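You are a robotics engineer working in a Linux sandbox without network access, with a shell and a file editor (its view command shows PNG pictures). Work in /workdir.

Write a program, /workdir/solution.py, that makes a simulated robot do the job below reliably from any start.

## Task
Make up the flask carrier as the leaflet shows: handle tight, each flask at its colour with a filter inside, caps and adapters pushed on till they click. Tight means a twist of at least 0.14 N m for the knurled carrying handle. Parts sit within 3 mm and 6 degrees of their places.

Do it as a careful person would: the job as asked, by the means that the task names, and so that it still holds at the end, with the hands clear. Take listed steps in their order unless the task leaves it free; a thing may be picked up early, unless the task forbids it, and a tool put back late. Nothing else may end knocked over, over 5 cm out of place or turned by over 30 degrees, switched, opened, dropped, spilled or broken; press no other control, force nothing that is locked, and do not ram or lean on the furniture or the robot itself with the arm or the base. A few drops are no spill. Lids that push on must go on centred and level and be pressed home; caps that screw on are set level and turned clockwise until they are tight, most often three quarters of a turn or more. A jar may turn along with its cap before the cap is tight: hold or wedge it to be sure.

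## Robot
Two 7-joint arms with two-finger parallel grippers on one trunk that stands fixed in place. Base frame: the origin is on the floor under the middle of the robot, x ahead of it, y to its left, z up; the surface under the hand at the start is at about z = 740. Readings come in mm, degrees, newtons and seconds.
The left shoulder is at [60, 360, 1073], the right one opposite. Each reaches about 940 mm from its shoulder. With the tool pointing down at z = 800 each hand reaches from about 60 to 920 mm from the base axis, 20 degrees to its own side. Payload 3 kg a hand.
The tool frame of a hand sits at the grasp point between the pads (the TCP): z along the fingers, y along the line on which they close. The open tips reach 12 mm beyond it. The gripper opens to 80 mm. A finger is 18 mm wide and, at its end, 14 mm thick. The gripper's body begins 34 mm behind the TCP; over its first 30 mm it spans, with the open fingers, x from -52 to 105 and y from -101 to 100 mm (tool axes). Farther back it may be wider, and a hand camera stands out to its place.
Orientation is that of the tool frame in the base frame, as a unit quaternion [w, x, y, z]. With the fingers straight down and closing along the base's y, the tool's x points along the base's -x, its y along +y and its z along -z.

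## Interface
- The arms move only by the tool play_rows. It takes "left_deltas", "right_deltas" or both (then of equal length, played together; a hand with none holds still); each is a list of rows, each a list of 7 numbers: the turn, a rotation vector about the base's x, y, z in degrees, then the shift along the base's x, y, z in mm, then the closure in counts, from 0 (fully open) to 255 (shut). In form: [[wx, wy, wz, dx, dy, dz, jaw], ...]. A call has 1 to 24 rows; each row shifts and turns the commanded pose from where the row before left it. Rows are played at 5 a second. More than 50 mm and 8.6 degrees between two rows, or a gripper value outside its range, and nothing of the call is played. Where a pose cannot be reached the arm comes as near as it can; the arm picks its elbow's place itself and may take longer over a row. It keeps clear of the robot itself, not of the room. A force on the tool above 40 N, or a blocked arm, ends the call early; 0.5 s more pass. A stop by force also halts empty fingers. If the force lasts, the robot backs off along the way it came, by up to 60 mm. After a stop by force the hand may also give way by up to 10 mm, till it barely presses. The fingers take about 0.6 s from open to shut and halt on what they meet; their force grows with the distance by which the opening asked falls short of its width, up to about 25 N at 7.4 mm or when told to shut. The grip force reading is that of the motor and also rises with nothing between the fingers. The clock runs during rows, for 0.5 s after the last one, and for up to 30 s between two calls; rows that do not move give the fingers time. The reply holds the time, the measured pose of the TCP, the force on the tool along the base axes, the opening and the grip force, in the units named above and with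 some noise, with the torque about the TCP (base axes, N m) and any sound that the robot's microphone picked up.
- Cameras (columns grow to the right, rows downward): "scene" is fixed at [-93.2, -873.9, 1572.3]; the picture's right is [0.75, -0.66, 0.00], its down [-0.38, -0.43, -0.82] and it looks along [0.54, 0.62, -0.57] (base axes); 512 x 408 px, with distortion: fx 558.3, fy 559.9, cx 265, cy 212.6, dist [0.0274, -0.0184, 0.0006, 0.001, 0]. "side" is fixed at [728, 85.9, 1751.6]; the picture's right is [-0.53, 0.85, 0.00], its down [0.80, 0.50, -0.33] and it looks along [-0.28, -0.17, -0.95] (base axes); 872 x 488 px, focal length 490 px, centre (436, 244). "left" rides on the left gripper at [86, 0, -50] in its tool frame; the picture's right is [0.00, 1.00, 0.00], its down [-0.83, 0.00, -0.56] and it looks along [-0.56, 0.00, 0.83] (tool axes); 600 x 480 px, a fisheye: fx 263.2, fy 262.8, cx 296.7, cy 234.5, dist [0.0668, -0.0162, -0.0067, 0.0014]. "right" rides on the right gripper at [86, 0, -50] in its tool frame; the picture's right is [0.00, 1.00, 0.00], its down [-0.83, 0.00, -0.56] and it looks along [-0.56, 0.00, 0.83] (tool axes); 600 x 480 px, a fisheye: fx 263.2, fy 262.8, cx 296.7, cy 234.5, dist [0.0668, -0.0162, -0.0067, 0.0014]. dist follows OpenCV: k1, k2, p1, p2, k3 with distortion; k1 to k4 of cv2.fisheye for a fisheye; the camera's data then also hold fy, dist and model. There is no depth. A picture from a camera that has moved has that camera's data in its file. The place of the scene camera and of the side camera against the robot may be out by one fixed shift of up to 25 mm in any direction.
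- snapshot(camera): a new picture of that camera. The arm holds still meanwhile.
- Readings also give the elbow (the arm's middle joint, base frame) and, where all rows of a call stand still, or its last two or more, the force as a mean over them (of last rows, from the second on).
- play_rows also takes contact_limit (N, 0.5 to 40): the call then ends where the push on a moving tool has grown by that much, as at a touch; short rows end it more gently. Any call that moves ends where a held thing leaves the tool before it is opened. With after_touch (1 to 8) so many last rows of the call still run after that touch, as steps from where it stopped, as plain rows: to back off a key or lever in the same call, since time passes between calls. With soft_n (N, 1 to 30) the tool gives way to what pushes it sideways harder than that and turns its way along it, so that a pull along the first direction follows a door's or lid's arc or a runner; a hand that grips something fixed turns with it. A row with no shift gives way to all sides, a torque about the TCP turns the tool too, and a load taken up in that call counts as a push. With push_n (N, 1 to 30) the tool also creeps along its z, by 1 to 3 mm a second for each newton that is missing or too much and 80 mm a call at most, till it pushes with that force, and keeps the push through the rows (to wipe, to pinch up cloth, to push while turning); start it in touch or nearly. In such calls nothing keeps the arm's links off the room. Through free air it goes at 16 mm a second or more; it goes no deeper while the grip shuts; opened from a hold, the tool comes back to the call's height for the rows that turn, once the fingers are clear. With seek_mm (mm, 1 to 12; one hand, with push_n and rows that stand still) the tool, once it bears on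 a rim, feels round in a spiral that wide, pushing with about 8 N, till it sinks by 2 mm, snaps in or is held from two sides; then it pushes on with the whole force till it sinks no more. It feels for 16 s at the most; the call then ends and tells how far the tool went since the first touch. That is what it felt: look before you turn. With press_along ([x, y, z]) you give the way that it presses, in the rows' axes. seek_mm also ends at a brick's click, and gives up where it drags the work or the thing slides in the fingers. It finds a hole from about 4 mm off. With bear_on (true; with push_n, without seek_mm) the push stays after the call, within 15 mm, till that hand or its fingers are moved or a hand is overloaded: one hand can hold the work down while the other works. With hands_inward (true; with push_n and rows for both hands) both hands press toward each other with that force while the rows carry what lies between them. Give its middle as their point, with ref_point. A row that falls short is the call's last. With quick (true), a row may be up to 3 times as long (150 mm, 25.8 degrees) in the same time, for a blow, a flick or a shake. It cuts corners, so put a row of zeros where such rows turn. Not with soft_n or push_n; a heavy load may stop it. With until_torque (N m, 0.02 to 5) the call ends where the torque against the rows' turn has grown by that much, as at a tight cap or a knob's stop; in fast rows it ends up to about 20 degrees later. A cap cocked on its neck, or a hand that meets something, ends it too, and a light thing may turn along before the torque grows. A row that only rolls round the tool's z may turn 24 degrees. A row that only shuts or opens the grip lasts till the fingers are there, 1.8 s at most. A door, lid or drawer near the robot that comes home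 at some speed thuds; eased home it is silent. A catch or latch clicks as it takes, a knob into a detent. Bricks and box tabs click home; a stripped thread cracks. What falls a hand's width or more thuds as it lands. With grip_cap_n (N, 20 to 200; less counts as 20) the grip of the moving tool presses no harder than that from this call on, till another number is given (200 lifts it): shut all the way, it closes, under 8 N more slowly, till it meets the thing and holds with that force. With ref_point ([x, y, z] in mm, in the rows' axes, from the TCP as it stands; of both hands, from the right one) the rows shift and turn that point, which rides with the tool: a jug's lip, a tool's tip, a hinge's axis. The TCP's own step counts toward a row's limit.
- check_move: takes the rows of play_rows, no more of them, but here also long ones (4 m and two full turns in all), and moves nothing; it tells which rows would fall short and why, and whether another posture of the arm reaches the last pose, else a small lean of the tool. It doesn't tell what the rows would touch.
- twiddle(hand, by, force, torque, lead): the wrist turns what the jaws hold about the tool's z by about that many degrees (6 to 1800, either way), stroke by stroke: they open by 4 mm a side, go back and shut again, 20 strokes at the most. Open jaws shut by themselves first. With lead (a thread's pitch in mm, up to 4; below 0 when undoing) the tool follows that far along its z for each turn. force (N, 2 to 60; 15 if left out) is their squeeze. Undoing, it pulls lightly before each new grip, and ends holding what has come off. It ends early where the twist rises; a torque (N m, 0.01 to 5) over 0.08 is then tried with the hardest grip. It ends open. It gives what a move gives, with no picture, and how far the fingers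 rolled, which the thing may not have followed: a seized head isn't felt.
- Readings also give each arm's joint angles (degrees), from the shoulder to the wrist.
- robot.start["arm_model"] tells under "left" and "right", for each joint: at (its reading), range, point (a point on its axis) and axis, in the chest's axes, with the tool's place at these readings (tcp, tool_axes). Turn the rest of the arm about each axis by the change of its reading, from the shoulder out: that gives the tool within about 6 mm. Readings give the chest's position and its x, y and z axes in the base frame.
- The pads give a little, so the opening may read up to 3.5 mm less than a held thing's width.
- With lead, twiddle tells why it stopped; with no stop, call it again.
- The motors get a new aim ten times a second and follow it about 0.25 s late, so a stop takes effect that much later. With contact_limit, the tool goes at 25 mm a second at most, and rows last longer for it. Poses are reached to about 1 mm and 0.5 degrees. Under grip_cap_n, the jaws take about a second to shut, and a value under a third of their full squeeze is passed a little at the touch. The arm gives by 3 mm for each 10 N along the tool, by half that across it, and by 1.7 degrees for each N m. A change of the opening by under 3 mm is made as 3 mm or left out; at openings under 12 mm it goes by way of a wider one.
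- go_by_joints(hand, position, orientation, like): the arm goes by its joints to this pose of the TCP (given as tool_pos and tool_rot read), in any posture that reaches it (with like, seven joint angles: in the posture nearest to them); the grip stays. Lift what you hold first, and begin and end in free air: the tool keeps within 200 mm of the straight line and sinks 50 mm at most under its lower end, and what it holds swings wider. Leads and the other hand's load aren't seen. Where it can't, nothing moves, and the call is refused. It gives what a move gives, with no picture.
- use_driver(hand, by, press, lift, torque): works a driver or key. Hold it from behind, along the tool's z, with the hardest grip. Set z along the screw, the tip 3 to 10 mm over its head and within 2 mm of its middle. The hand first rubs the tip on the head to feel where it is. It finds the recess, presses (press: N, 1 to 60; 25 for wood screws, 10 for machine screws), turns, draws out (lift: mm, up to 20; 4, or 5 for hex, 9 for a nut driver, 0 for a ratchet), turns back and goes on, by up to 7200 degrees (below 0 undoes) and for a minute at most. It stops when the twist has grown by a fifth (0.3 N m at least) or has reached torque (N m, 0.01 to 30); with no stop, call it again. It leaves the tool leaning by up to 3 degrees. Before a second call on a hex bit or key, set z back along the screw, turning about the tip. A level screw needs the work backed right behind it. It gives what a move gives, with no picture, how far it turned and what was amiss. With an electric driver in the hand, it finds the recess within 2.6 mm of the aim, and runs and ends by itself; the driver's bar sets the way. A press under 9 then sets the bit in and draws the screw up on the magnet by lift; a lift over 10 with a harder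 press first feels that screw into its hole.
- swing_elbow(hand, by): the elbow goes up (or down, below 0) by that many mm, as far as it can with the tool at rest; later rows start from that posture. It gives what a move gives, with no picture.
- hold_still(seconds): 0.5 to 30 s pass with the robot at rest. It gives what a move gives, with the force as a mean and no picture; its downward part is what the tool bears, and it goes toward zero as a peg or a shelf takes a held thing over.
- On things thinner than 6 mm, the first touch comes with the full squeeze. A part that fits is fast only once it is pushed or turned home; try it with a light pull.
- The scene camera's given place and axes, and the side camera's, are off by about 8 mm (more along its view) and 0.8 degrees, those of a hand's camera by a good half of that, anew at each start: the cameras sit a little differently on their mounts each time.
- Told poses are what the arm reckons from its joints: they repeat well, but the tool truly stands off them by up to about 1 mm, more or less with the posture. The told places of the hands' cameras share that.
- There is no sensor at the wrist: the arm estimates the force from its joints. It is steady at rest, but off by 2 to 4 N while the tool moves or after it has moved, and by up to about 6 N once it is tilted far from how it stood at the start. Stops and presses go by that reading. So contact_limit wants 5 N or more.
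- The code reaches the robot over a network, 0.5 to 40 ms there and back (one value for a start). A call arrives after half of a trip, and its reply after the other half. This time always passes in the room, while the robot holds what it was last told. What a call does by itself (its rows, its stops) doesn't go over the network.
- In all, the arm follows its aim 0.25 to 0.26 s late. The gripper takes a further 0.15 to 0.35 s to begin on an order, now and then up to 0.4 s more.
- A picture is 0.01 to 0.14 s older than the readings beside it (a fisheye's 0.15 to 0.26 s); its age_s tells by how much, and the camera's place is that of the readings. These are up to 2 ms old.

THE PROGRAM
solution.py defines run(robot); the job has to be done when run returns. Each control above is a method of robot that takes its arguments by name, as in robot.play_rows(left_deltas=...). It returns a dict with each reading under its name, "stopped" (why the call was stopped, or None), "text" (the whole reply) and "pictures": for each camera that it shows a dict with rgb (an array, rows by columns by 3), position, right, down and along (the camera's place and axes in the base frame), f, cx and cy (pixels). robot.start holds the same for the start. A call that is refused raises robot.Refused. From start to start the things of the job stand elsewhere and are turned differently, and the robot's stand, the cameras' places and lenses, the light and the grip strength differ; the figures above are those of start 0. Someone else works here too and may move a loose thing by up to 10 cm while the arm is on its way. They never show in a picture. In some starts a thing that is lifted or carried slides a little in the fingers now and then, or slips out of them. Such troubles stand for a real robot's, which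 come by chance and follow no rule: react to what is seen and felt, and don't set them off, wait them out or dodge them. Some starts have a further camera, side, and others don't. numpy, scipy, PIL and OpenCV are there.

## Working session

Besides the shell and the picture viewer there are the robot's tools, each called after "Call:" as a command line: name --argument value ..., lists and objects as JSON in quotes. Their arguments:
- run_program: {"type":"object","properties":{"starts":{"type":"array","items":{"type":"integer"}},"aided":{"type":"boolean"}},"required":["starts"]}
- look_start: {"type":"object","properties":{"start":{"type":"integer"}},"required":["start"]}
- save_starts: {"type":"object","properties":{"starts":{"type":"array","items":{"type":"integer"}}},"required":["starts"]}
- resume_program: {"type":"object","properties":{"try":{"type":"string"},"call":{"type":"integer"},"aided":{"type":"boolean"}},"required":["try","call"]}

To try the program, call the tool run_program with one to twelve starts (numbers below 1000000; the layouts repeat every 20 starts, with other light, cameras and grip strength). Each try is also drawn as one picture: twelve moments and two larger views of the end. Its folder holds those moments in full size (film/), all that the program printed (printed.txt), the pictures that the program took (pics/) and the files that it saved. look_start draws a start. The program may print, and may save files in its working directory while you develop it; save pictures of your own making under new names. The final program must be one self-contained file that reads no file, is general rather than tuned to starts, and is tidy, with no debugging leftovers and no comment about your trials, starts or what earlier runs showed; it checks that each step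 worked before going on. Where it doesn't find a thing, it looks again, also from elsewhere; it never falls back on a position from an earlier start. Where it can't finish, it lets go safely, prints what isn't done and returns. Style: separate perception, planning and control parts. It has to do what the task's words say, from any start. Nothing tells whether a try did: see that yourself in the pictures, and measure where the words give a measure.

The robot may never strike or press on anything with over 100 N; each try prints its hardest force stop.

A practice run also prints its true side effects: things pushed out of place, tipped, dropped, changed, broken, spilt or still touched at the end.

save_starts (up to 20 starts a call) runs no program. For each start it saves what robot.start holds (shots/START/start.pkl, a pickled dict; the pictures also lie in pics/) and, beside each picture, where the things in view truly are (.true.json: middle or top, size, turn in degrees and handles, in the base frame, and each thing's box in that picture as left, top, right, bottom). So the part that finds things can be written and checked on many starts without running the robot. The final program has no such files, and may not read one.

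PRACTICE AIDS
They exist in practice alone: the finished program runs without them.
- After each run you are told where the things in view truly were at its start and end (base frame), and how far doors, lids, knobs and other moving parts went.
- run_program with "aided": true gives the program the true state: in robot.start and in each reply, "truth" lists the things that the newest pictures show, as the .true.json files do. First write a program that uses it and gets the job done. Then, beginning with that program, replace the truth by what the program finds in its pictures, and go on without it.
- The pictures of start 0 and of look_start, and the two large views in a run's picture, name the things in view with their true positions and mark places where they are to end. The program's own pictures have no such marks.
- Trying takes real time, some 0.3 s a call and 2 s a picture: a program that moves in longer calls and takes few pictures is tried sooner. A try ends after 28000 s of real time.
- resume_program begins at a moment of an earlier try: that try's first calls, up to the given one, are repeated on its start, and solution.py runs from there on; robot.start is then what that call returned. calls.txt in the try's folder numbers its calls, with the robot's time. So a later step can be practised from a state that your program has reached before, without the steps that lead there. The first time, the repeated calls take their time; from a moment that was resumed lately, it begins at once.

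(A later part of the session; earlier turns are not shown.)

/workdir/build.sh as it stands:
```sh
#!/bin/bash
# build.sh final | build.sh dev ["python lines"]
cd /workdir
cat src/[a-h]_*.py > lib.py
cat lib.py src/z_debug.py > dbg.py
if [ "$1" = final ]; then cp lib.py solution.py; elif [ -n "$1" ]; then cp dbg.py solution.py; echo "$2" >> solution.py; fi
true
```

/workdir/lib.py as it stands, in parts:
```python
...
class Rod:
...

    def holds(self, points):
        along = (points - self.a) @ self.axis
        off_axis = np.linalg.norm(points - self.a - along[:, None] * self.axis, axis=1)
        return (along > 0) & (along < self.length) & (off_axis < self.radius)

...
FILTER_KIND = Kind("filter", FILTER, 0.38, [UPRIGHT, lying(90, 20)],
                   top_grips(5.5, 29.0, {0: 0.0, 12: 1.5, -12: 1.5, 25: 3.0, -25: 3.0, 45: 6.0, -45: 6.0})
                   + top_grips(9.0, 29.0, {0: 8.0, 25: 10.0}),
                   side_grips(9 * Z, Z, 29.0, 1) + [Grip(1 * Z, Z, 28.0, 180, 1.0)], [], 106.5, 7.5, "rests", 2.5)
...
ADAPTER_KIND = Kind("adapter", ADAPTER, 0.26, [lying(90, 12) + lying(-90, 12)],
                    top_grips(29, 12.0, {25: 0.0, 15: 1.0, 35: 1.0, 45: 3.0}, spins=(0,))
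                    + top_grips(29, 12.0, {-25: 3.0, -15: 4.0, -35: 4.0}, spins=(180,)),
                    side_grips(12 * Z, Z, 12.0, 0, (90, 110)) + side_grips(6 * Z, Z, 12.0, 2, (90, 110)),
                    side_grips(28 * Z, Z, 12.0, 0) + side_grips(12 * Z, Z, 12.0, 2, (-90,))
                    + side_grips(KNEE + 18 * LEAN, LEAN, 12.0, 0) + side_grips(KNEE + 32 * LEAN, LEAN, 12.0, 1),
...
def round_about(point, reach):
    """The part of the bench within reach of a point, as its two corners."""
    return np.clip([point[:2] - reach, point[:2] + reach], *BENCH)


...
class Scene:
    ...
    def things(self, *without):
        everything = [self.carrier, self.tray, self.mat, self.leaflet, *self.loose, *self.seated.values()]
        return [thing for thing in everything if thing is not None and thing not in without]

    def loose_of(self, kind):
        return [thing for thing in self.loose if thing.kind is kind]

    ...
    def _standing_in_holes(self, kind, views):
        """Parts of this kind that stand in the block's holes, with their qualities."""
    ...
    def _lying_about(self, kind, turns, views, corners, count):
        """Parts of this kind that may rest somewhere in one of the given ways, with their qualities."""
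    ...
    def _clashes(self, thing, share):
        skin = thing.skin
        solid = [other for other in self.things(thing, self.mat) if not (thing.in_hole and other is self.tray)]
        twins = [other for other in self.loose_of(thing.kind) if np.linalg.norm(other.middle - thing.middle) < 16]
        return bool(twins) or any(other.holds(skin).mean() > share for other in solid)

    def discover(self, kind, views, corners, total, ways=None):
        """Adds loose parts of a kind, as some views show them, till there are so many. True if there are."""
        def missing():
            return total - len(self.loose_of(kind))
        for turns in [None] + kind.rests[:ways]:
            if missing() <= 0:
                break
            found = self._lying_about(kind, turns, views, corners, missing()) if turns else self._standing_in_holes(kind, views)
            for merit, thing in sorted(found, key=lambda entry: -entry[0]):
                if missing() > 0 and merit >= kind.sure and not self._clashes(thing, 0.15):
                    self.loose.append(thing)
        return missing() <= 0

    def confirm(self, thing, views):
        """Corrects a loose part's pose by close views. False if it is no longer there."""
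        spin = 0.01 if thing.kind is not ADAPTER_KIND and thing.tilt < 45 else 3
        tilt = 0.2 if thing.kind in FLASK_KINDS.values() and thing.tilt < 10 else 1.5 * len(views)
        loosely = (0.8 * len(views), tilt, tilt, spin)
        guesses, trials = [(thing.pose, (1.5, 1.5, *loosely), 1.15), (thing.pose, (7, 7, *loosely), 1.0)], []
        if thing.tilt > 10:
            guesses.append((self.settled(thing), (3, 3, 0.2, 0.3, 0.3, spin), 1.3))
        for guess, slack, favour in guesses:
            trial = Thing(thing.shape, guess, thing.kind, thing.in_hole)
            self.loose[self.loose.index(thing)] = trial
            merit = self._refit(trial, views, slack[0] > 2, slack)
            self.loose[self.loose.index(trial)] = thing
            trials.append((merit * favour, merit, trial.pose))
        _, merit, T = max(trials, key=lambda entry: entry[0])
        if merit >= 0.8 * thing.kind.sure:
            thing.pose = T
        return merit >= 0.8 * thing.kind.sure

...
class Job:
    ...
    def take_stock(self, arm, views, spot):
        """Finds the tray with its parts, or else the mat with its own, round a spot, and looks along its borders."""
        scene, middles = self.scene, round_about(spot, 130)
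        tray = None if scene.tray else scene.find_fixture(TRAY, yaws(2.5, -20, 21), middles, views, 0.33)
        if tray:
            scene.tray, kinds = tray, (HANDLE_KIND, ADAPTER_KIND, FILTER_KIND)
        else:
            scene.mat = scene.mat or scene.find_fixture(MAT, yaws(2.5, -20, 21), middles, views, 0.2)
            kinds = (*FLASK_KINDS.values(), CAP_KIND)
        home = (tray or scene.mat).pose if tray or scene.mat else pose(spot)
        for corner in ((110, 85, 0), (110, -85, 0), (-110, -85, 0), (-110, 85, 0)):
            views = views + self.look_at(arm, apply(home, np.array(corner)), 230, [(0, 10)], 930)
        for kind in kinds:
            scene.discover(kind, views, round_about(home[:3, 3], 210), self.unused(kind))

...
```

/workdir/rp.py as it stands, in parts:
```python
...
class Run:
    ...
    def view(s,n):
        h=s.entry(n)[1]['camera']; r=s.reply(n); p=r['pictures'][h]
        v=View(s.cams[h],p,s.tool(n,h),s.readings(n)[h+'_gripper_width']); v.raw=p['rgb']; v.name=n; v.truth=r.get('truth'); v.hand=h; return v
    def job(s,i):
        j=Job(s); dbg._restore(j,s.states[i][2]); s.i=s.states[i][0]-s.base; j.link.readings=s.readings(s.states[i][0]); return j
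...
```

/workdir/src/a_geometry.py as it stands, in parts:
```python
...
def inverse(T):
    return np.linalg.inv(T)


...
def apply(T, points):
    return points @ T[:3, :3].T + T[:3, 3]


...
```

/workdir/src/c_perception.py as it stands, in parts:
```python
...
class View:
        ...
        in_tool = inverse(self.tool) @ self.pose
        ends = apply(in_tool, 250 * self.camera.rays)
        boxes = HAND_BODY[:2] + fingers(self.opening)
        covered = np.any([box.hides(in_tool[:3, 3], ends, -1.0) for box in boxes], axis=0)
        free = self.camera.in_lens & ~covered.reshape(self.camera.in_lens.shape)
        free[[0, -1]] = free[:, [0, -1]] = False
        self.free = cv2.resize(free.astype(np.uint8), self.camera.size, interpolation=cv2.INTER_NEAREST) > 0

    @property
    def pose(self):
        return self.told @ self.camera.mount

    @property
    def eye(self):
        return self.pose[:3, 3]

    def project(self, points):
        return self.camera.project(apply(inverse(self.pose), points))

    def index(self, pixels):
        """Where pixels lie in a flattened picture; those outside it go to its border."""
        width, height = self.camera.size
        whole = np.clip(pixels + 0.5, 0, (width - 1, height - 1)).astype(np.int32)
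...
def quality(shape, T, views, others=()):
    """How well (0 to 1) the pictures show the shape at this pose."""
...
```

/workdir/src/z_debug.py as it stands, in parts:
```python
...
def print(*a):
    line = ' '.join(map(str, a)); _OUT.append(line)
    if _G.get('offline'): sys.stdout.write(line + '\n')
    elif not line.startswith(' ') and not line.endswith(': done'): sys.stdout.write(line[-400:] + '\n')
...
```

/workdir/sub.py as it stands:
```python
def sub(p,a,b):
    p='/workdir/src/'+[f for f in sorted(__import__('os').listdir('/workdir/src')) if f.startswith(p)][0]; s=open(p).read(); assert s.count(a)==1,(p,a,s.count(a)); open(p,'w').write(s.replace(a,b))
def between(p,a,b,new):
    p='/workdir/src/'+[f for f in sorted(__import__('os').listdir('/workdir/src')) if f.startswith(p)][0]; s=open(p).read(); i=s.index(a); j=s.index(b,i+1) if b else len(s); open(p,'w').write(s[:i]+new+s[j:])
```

View /workdir/v/a.png

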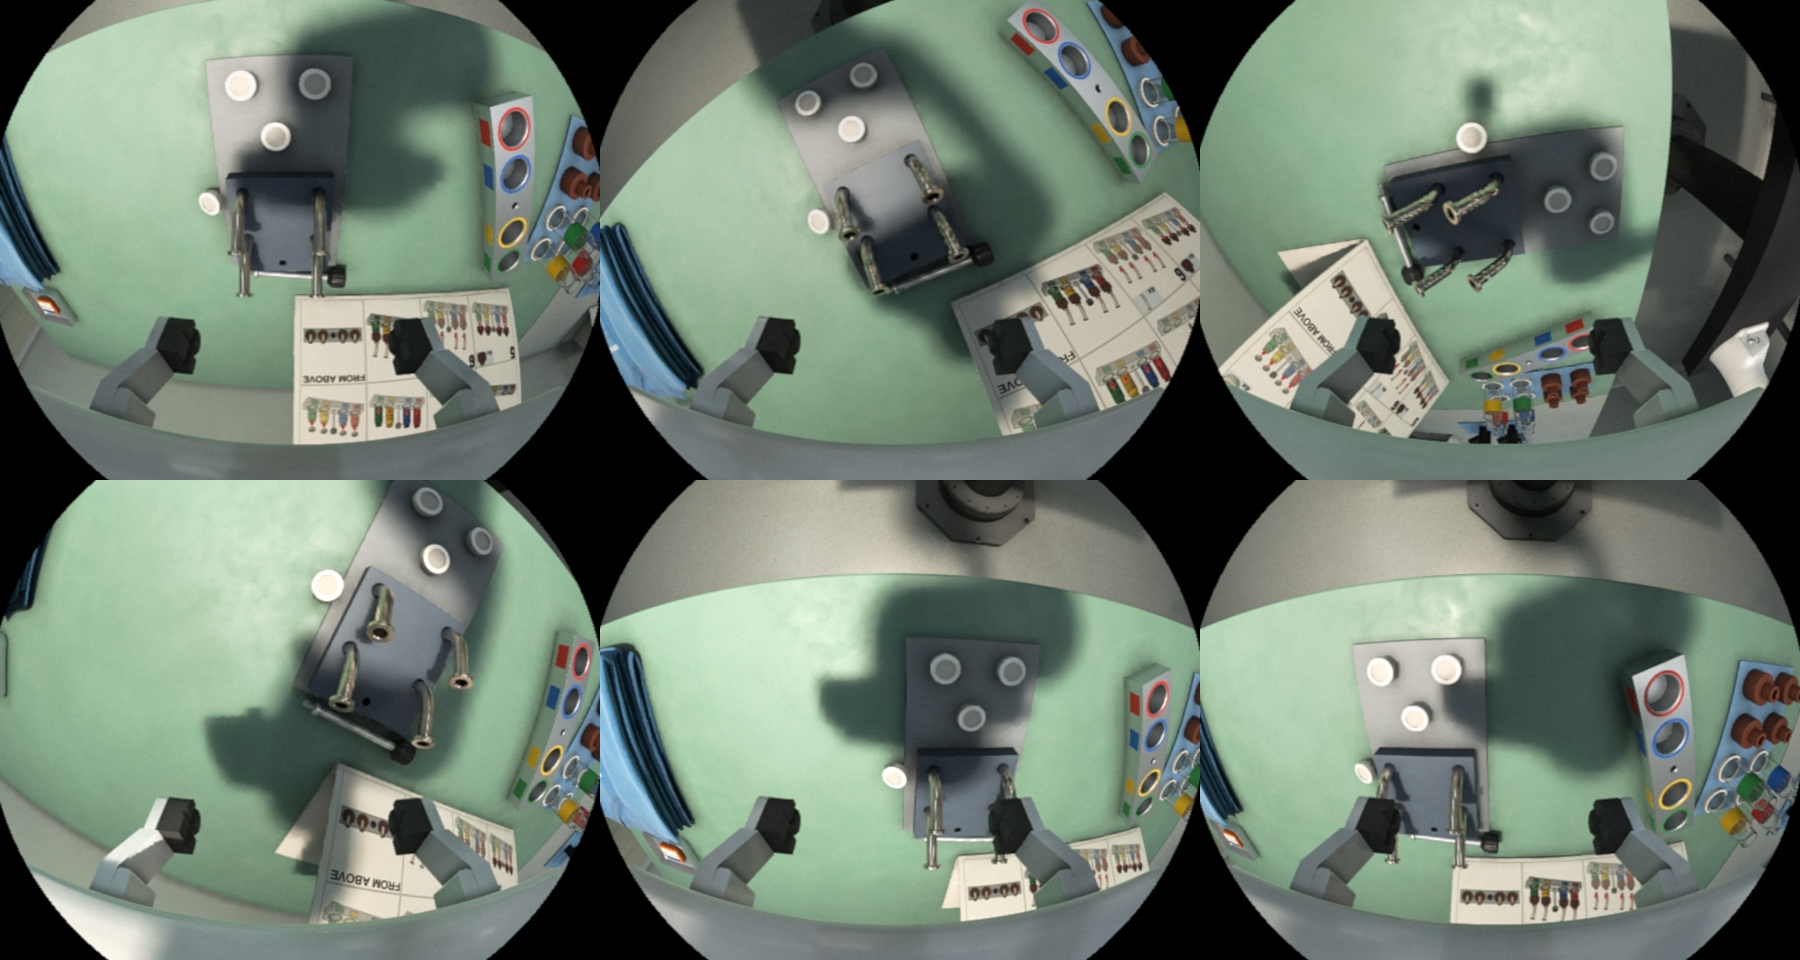

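```bash
cd /workdir && cat > t19.py <<'EOF'
from rp import *
R=Run(sys.argv[1]); j=R.job(0); sc=j.scene
vs=[R.view(n) for n in R.snaps[:8]]; vs=vs[2:5]+vs[:1]+vs[5:]
kind={'f':FILTER_KIND,'a':ADAPTER_KIND}[sys.argv[2]]
old=sc.loose_of(kind); sc.loose=[t for t in sc.loose if t.kind is not kind]
print([t.middle for t in old])
for turns in [None]+kind.rests[:1]:
    found = sc._lying_about(kind, turns, vs, round_about(sc.tray.middle,210), 4) if turns else sc._standing_in_holes(kind, vs)
    for m,t in found: print(turns is None,round(m,2),t.middle,round(t.tilt), [round(quality(t.shape,t.pose,[v],sc.things()),2) for v in vs])
for t in old: print(t.middle,[round(quality(t.shape,t.pose,[v],sc.things()),2) for v in vs])
EOF
python3 t19.py 018_start45 f; python3 t19.py 018_start40 a
```

```text
[array([ 677.9, -289.6,  750.1]), array([ 545.4, -168.9,  753.8]), array([ 598.5, -207.5,  753.8]), array([ 545.2, -240.2,  753.9])]
False 0.64 [ 598.7 -207.4  753.3] 1 [np.float64(0.7), np.float64(0.66), np.float64(0.71), np.float64(0.51), np.float64(0.59), np.float64(0.68), np.float64(0.55)]
False 0.69 [ 545.6 -168.7  753. ] 0 [np.float64(0.8), np.float64(0.74), np.float64(0.67), np.float64(0.54), np.float64(0.6), np.float64(0.66), np.float64(0.6)]
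False 0.67 [ 545.7 -240.3  753.1] 1 [np.float64(0.67), np.float64(0.71), np.float64(0.67), np.float64(0.49), np.float64(0.72), np.float64(0.74), np.float64(0.53)]
False 0.57 [ 677.9 -289.6  750.1] 14 [np.float64(0.49), np.float64(0.52), np.float64(0.71), np.float64(0.47), np.float64(0.63), np.float64(0.51), np.float64(0.49)]
False 0.14 [ 744.  -275.4  752.4] 5 [np.float64(0.05), np.float64(0.13), np.float64(0.09), np.float64(0.15), np.float64(0.31), np.float64(0.08), np.float64(0.0)]
False 0.17 [ 734.  -256.4  772.9] 12 [np.float64(0.24), np.float64(0.27), np.float64(0.16), np.float64(0.08), np.float64(0.14), np.float64(0.09), np.float64(0.0)]
False 0.16 [ 648.8 -293.7  745.6] 29 [np.float64(0.18), np.float64(0.1), np.float64(0.17), np.float64(0.09), np.float64(0.14), np.float64(0.2), np.float64(0.1)]
False 0.18 [ 686.  -151.1  773.5] 21 [np.float64(0.1), np.float64(0.15), np.float64(0.2), np.float64(0.13), np.float64(0.16), np.float64(0.01), np.float64(0.25)]
False 0.22 [ 854.7 -173.8  746.1] 16 [np.float64(0.22), np.float64(0.24), np.float64(0.23), np.float64(0.2), np.float64(0.22), np.float64(0.18), np.float64(0.19)]
False 0.18 [ 667.8 -158.4  767.6] 17 [np.float64(0.1), np.float64(0.19), np.float64(0.12), np.float64(0.21), np.float64(0.23), np.float64(0.08), np.float64(0.26)]
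False 0.21 [ 789.5 -130.1  747.9] 18 [np.float64(0.32), np.float64(0.19), np.float64(0.25), np.float64(0.13), np.float64(0.08), np.float64(0.0), np.float64(0.21)]
False 0.14 [439.1 -73.2 746.8] 15 [np.float64(0.24), np.float64(0.0), np.float64(0.12), np.float64(0.12), np.float64(0.0), np.float64(0.08), np.float64(0.17)]
False 0.14 [438.  -52.1 746.7] 19 [np.float64(0.31), np.float64(0.0), np.float64(0.1), np.float64(0.13), np.float64(0.0), np.float64(0.1), np.float64(0.16)]
False 0.18 [ 529.6 -144.7  749.4] 10 [np.float64(0.17), np.float64(0.14), np.float64(0.1), np.float64(0.19), np.float64(0.08), np.float64(0.16), np.float64(0.24)]
[ 677.9 -289.6  750.1] [np.float64(0.49), np.float64(0.52), np.float64(0.71), np.float64(0.47), np.float64(0.63), np.float64(0.51), np.float64(0.49)]
[ 545.4 -168.9  753.8] [np.float64(0.81), np.float64(0.74), np.float64(0.67), np.float64(0.52), np.float64(0.62), np.float64(0.64), np.float64(0.59)]
[ 598.5 -207.5  753.8] [np.float64(0.69), np.float64(0.68), np.float64(0.69), np.float64(0.5), np.float64(0.62), np.float64(0.67), np.float64(0.53)]
[ 545.2 -240.2  753.9] [np.float64(0.65), np.float64(0.71), np.float64(0.66), np.float64(0.47), np.float64(0.74), np.float64(0.73), np.float64(0.52)]
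[array([ 580.2, -212.8,  788.7]), array([ 582.5, -341.4,  752.6]), array([ 676.1, -325.6,  748.2]), array([ 642.3, -213.3,  788.8])]
True 0.05 [ 579.6 -299.7  788.3] 5 [np.float64(0.03), np.float64(0.08), np.float64(0.03), np.float64(0.03), np.float64(0.09), np.float64(0.04), np.float64(0.02)]
True 0.27 [ 580.  -212.7  788.8] 4 [np.float64(0.29), np.float64(0.26), np.float64(0.29), np.float64(0.26), np.float64(0.33), np.float64(0.17), np.float64(0.04)]
True 0.05 [ 640.6 -297.5  788.9] 3 [np.float64(0.03), np.float64(0.06), np.float64(0.04), np.float64(0.03), np.float64(0.07), np.float64(0.06), np.float64(0.01)]
True 0.23 [ 641.7 -212.9  788.8] 4 [np.float64(0.32), np.float64(0.18), np.float64(0.23), np.float64(0.27), np.float64(0.24), np.float64(0.17), np.float64(0.15)]
False 0.37 [ 581.6 -343.   748.6] 84 [np.float64(0.4), np.float64(0.4), np.float64(0.28), np.float64(0.41), np.float64(0.45), np.float64(0.32), np.float64(0.33)]
False 0.35 [ 581.5 -342.6  751.5] 85 [np.float64(0.31), np.float64(0.4), np.float64(0.29), np.float64(0.33), np.float64(0.44), np.float64(0.35), np.float64(0.27)]
False 0.36 [ 580.2 -343.6  751.2] 93 [np.float64(0.35), np.float64(0.33), np.float64(0.33), np.float64(0.42), np.float64(0.46), np.float64(0.35), np.float64(0.32)]
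False 0.26 [ 565.  -338.6  751.2] 92 [np.float64(0.25), np.float64(0.26), np.float64(0.23), np.float64(0.22), np.float64(0.29), np.float64(0.26), np.float64(0.17)]
False 0.38 [ 582.5 -341.4  752.6] 89 [np.float64(0.33), np.float64(0.47), np.float64(0.23), np.float64(0.41), np.float64(0.48), np.float64(0.39), np.float64(0.26)]
False 0.35 [ 582.  -342.2  750.8] 82 [np.float64(0.3), np.float64(0.44), np.float64(0.29), np.float64(0.32), np.float64(0.45), np.float64(0.33), np.float64(0.27)]
False 0.35 [ 676.1 -325.6  748.2] 91 [np.float64(0.39), np.float64(0.3), np.float64(0.44), np.float64(0.28), np.float64(0.36), np.float64(0.28), np.float64(0.39)]
False 0.19 [ 564.6 -337.3  748.4] 88 [np.float64(0.15), np.float64(0.2), np.float64(0.19), np.float64(0.19), np.float64(0.21), np.float64(0.21), np.float64(0.18)]
False 0.34 [ 676.2 -325.3  749.1] 90 [np.float64(0.37), np.float64(0.31), np.float64(0.43), np.float64(0.26), np.float64(0.34), np.float64(0.28), np.float64(0.38)]
False 0.18 [ 562.  -336.9  749.3] 87 [np.float64(0.15), np.float64(0.19), np.float64(0.14), np.float64(0.17), np.float64(0.19), np.float64(0.23), np.float64(0.18)]
False 0.31 [ 587.3 -344.9  744.9] 94 [np.float64(0.39), np.float64(0.36), np.float64(0.25), np.float64(0.24), np.float64(0.27), np.float64(0.28), np.float64(0.27)]
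False 0.19 [ 622.1 -333.9  749.2] 89 [np.float64(0.22), np.float64(0.19), np.float64(0.19), np.float64(0.2), np.float64(0.17), np.float64(0.18), np.float64(0.18)]
False 0.37 [ 581.3 -342.2  750. ] 81 [np.float64(0.33), np.float64(0.42), np.float64(0.27), np.float64(0.4), np.float64(0.48), np.float64(0.34), np.float64(0.26)]
False 0.26 [ 590.1 -346.7  745. ] 98 [np.float64(0.3), np.float64(0.26), np.float64(0.25), np.float64(0.3), np.float64(0.26), np.float64(0.25), np.float64(0.21)]
False 0.19 [ 623.3 -334.1  749.3] 90 [np.float64(0.22), np.float64(0.19), np.float64(0.18), np.float64(0.19), np.float64(0.18), np.float64(0.18), np.float64(0.18)]
False 0.37 [ 581.7 -342.2  749.8] 82 [np.float64(0.33), np.float64(0.44), np.float64(0.27), np.float64(0.39), np.float64(0.48), np.float64(0.34), np.float64(0.27)]
[ 580.2 -212.8  788.7] [np.float64(0.29), np.float64(0.28), np.float64(0.26), np.float64(0.27), np.float64(0.34), np.float64(0.17), np.float64(0.04)]
[ 582.5 -341.4  752.6] [np.float64(0.33), np.float64(0.47), np.float64(0.23), np.float64(0.41), np.float64(0.48), np.float64(0.39), np.float64(0.26)]
[ 676.1 -325.6  748.2] [np.float64(0.39), np.float64(0.3), np.float64(0.44), np.float64(0.28), np.float64(0.36), np.float64(0.28), np.float64(0.39)]
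[ 642.3 -213.3  788.8] [np.float64(0.29), np.float64(0.19), np.float64(0.22), np.float64(0.26), np.float64(0.23), np.float64(0.14), np.float64(0.12)]
```

```bash
cd /workdir && cat > e2.py <<'EOF'
from sub import *
sub('d_', """        skin = thing.skin
        solid = [""", """        skin = thing.skin + 3 * Z
        solid = [""")
sub('d_', "merit >= kind.sure and not", "merit >= thing.sure and not")
sub('d_', """        if merit >= 0.8 * thing.kind.sure:
            thing.pose = T
        return merit >= 0.8 * thing.kind.sure""", """        if merit >= 0.8 * thing.sure:
            thing.pose = T
        return merit >= 0.8 * thing.sure""")
sub('b_', '''    def holds(self, points):
        local = apply(inverse(self.pose), points)''', '''    @property
    def sure(self):
        """The quality from which a loose part counts as seen; less is needed where it has but one way to stand."""
        return self.kind.sure * (0.55 if self.in_hole else 1.0)

    def holds(self, points):
        local = apply(inverse(self.pose), points)''')
sub('g_', "apply(home, np.array(corner)), 230,", "apply(home, np.array(corner)), 265,")
EOF
python3 e2.py && ./build.sh dev "ONLY=0"
```

```text
(no output)
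```

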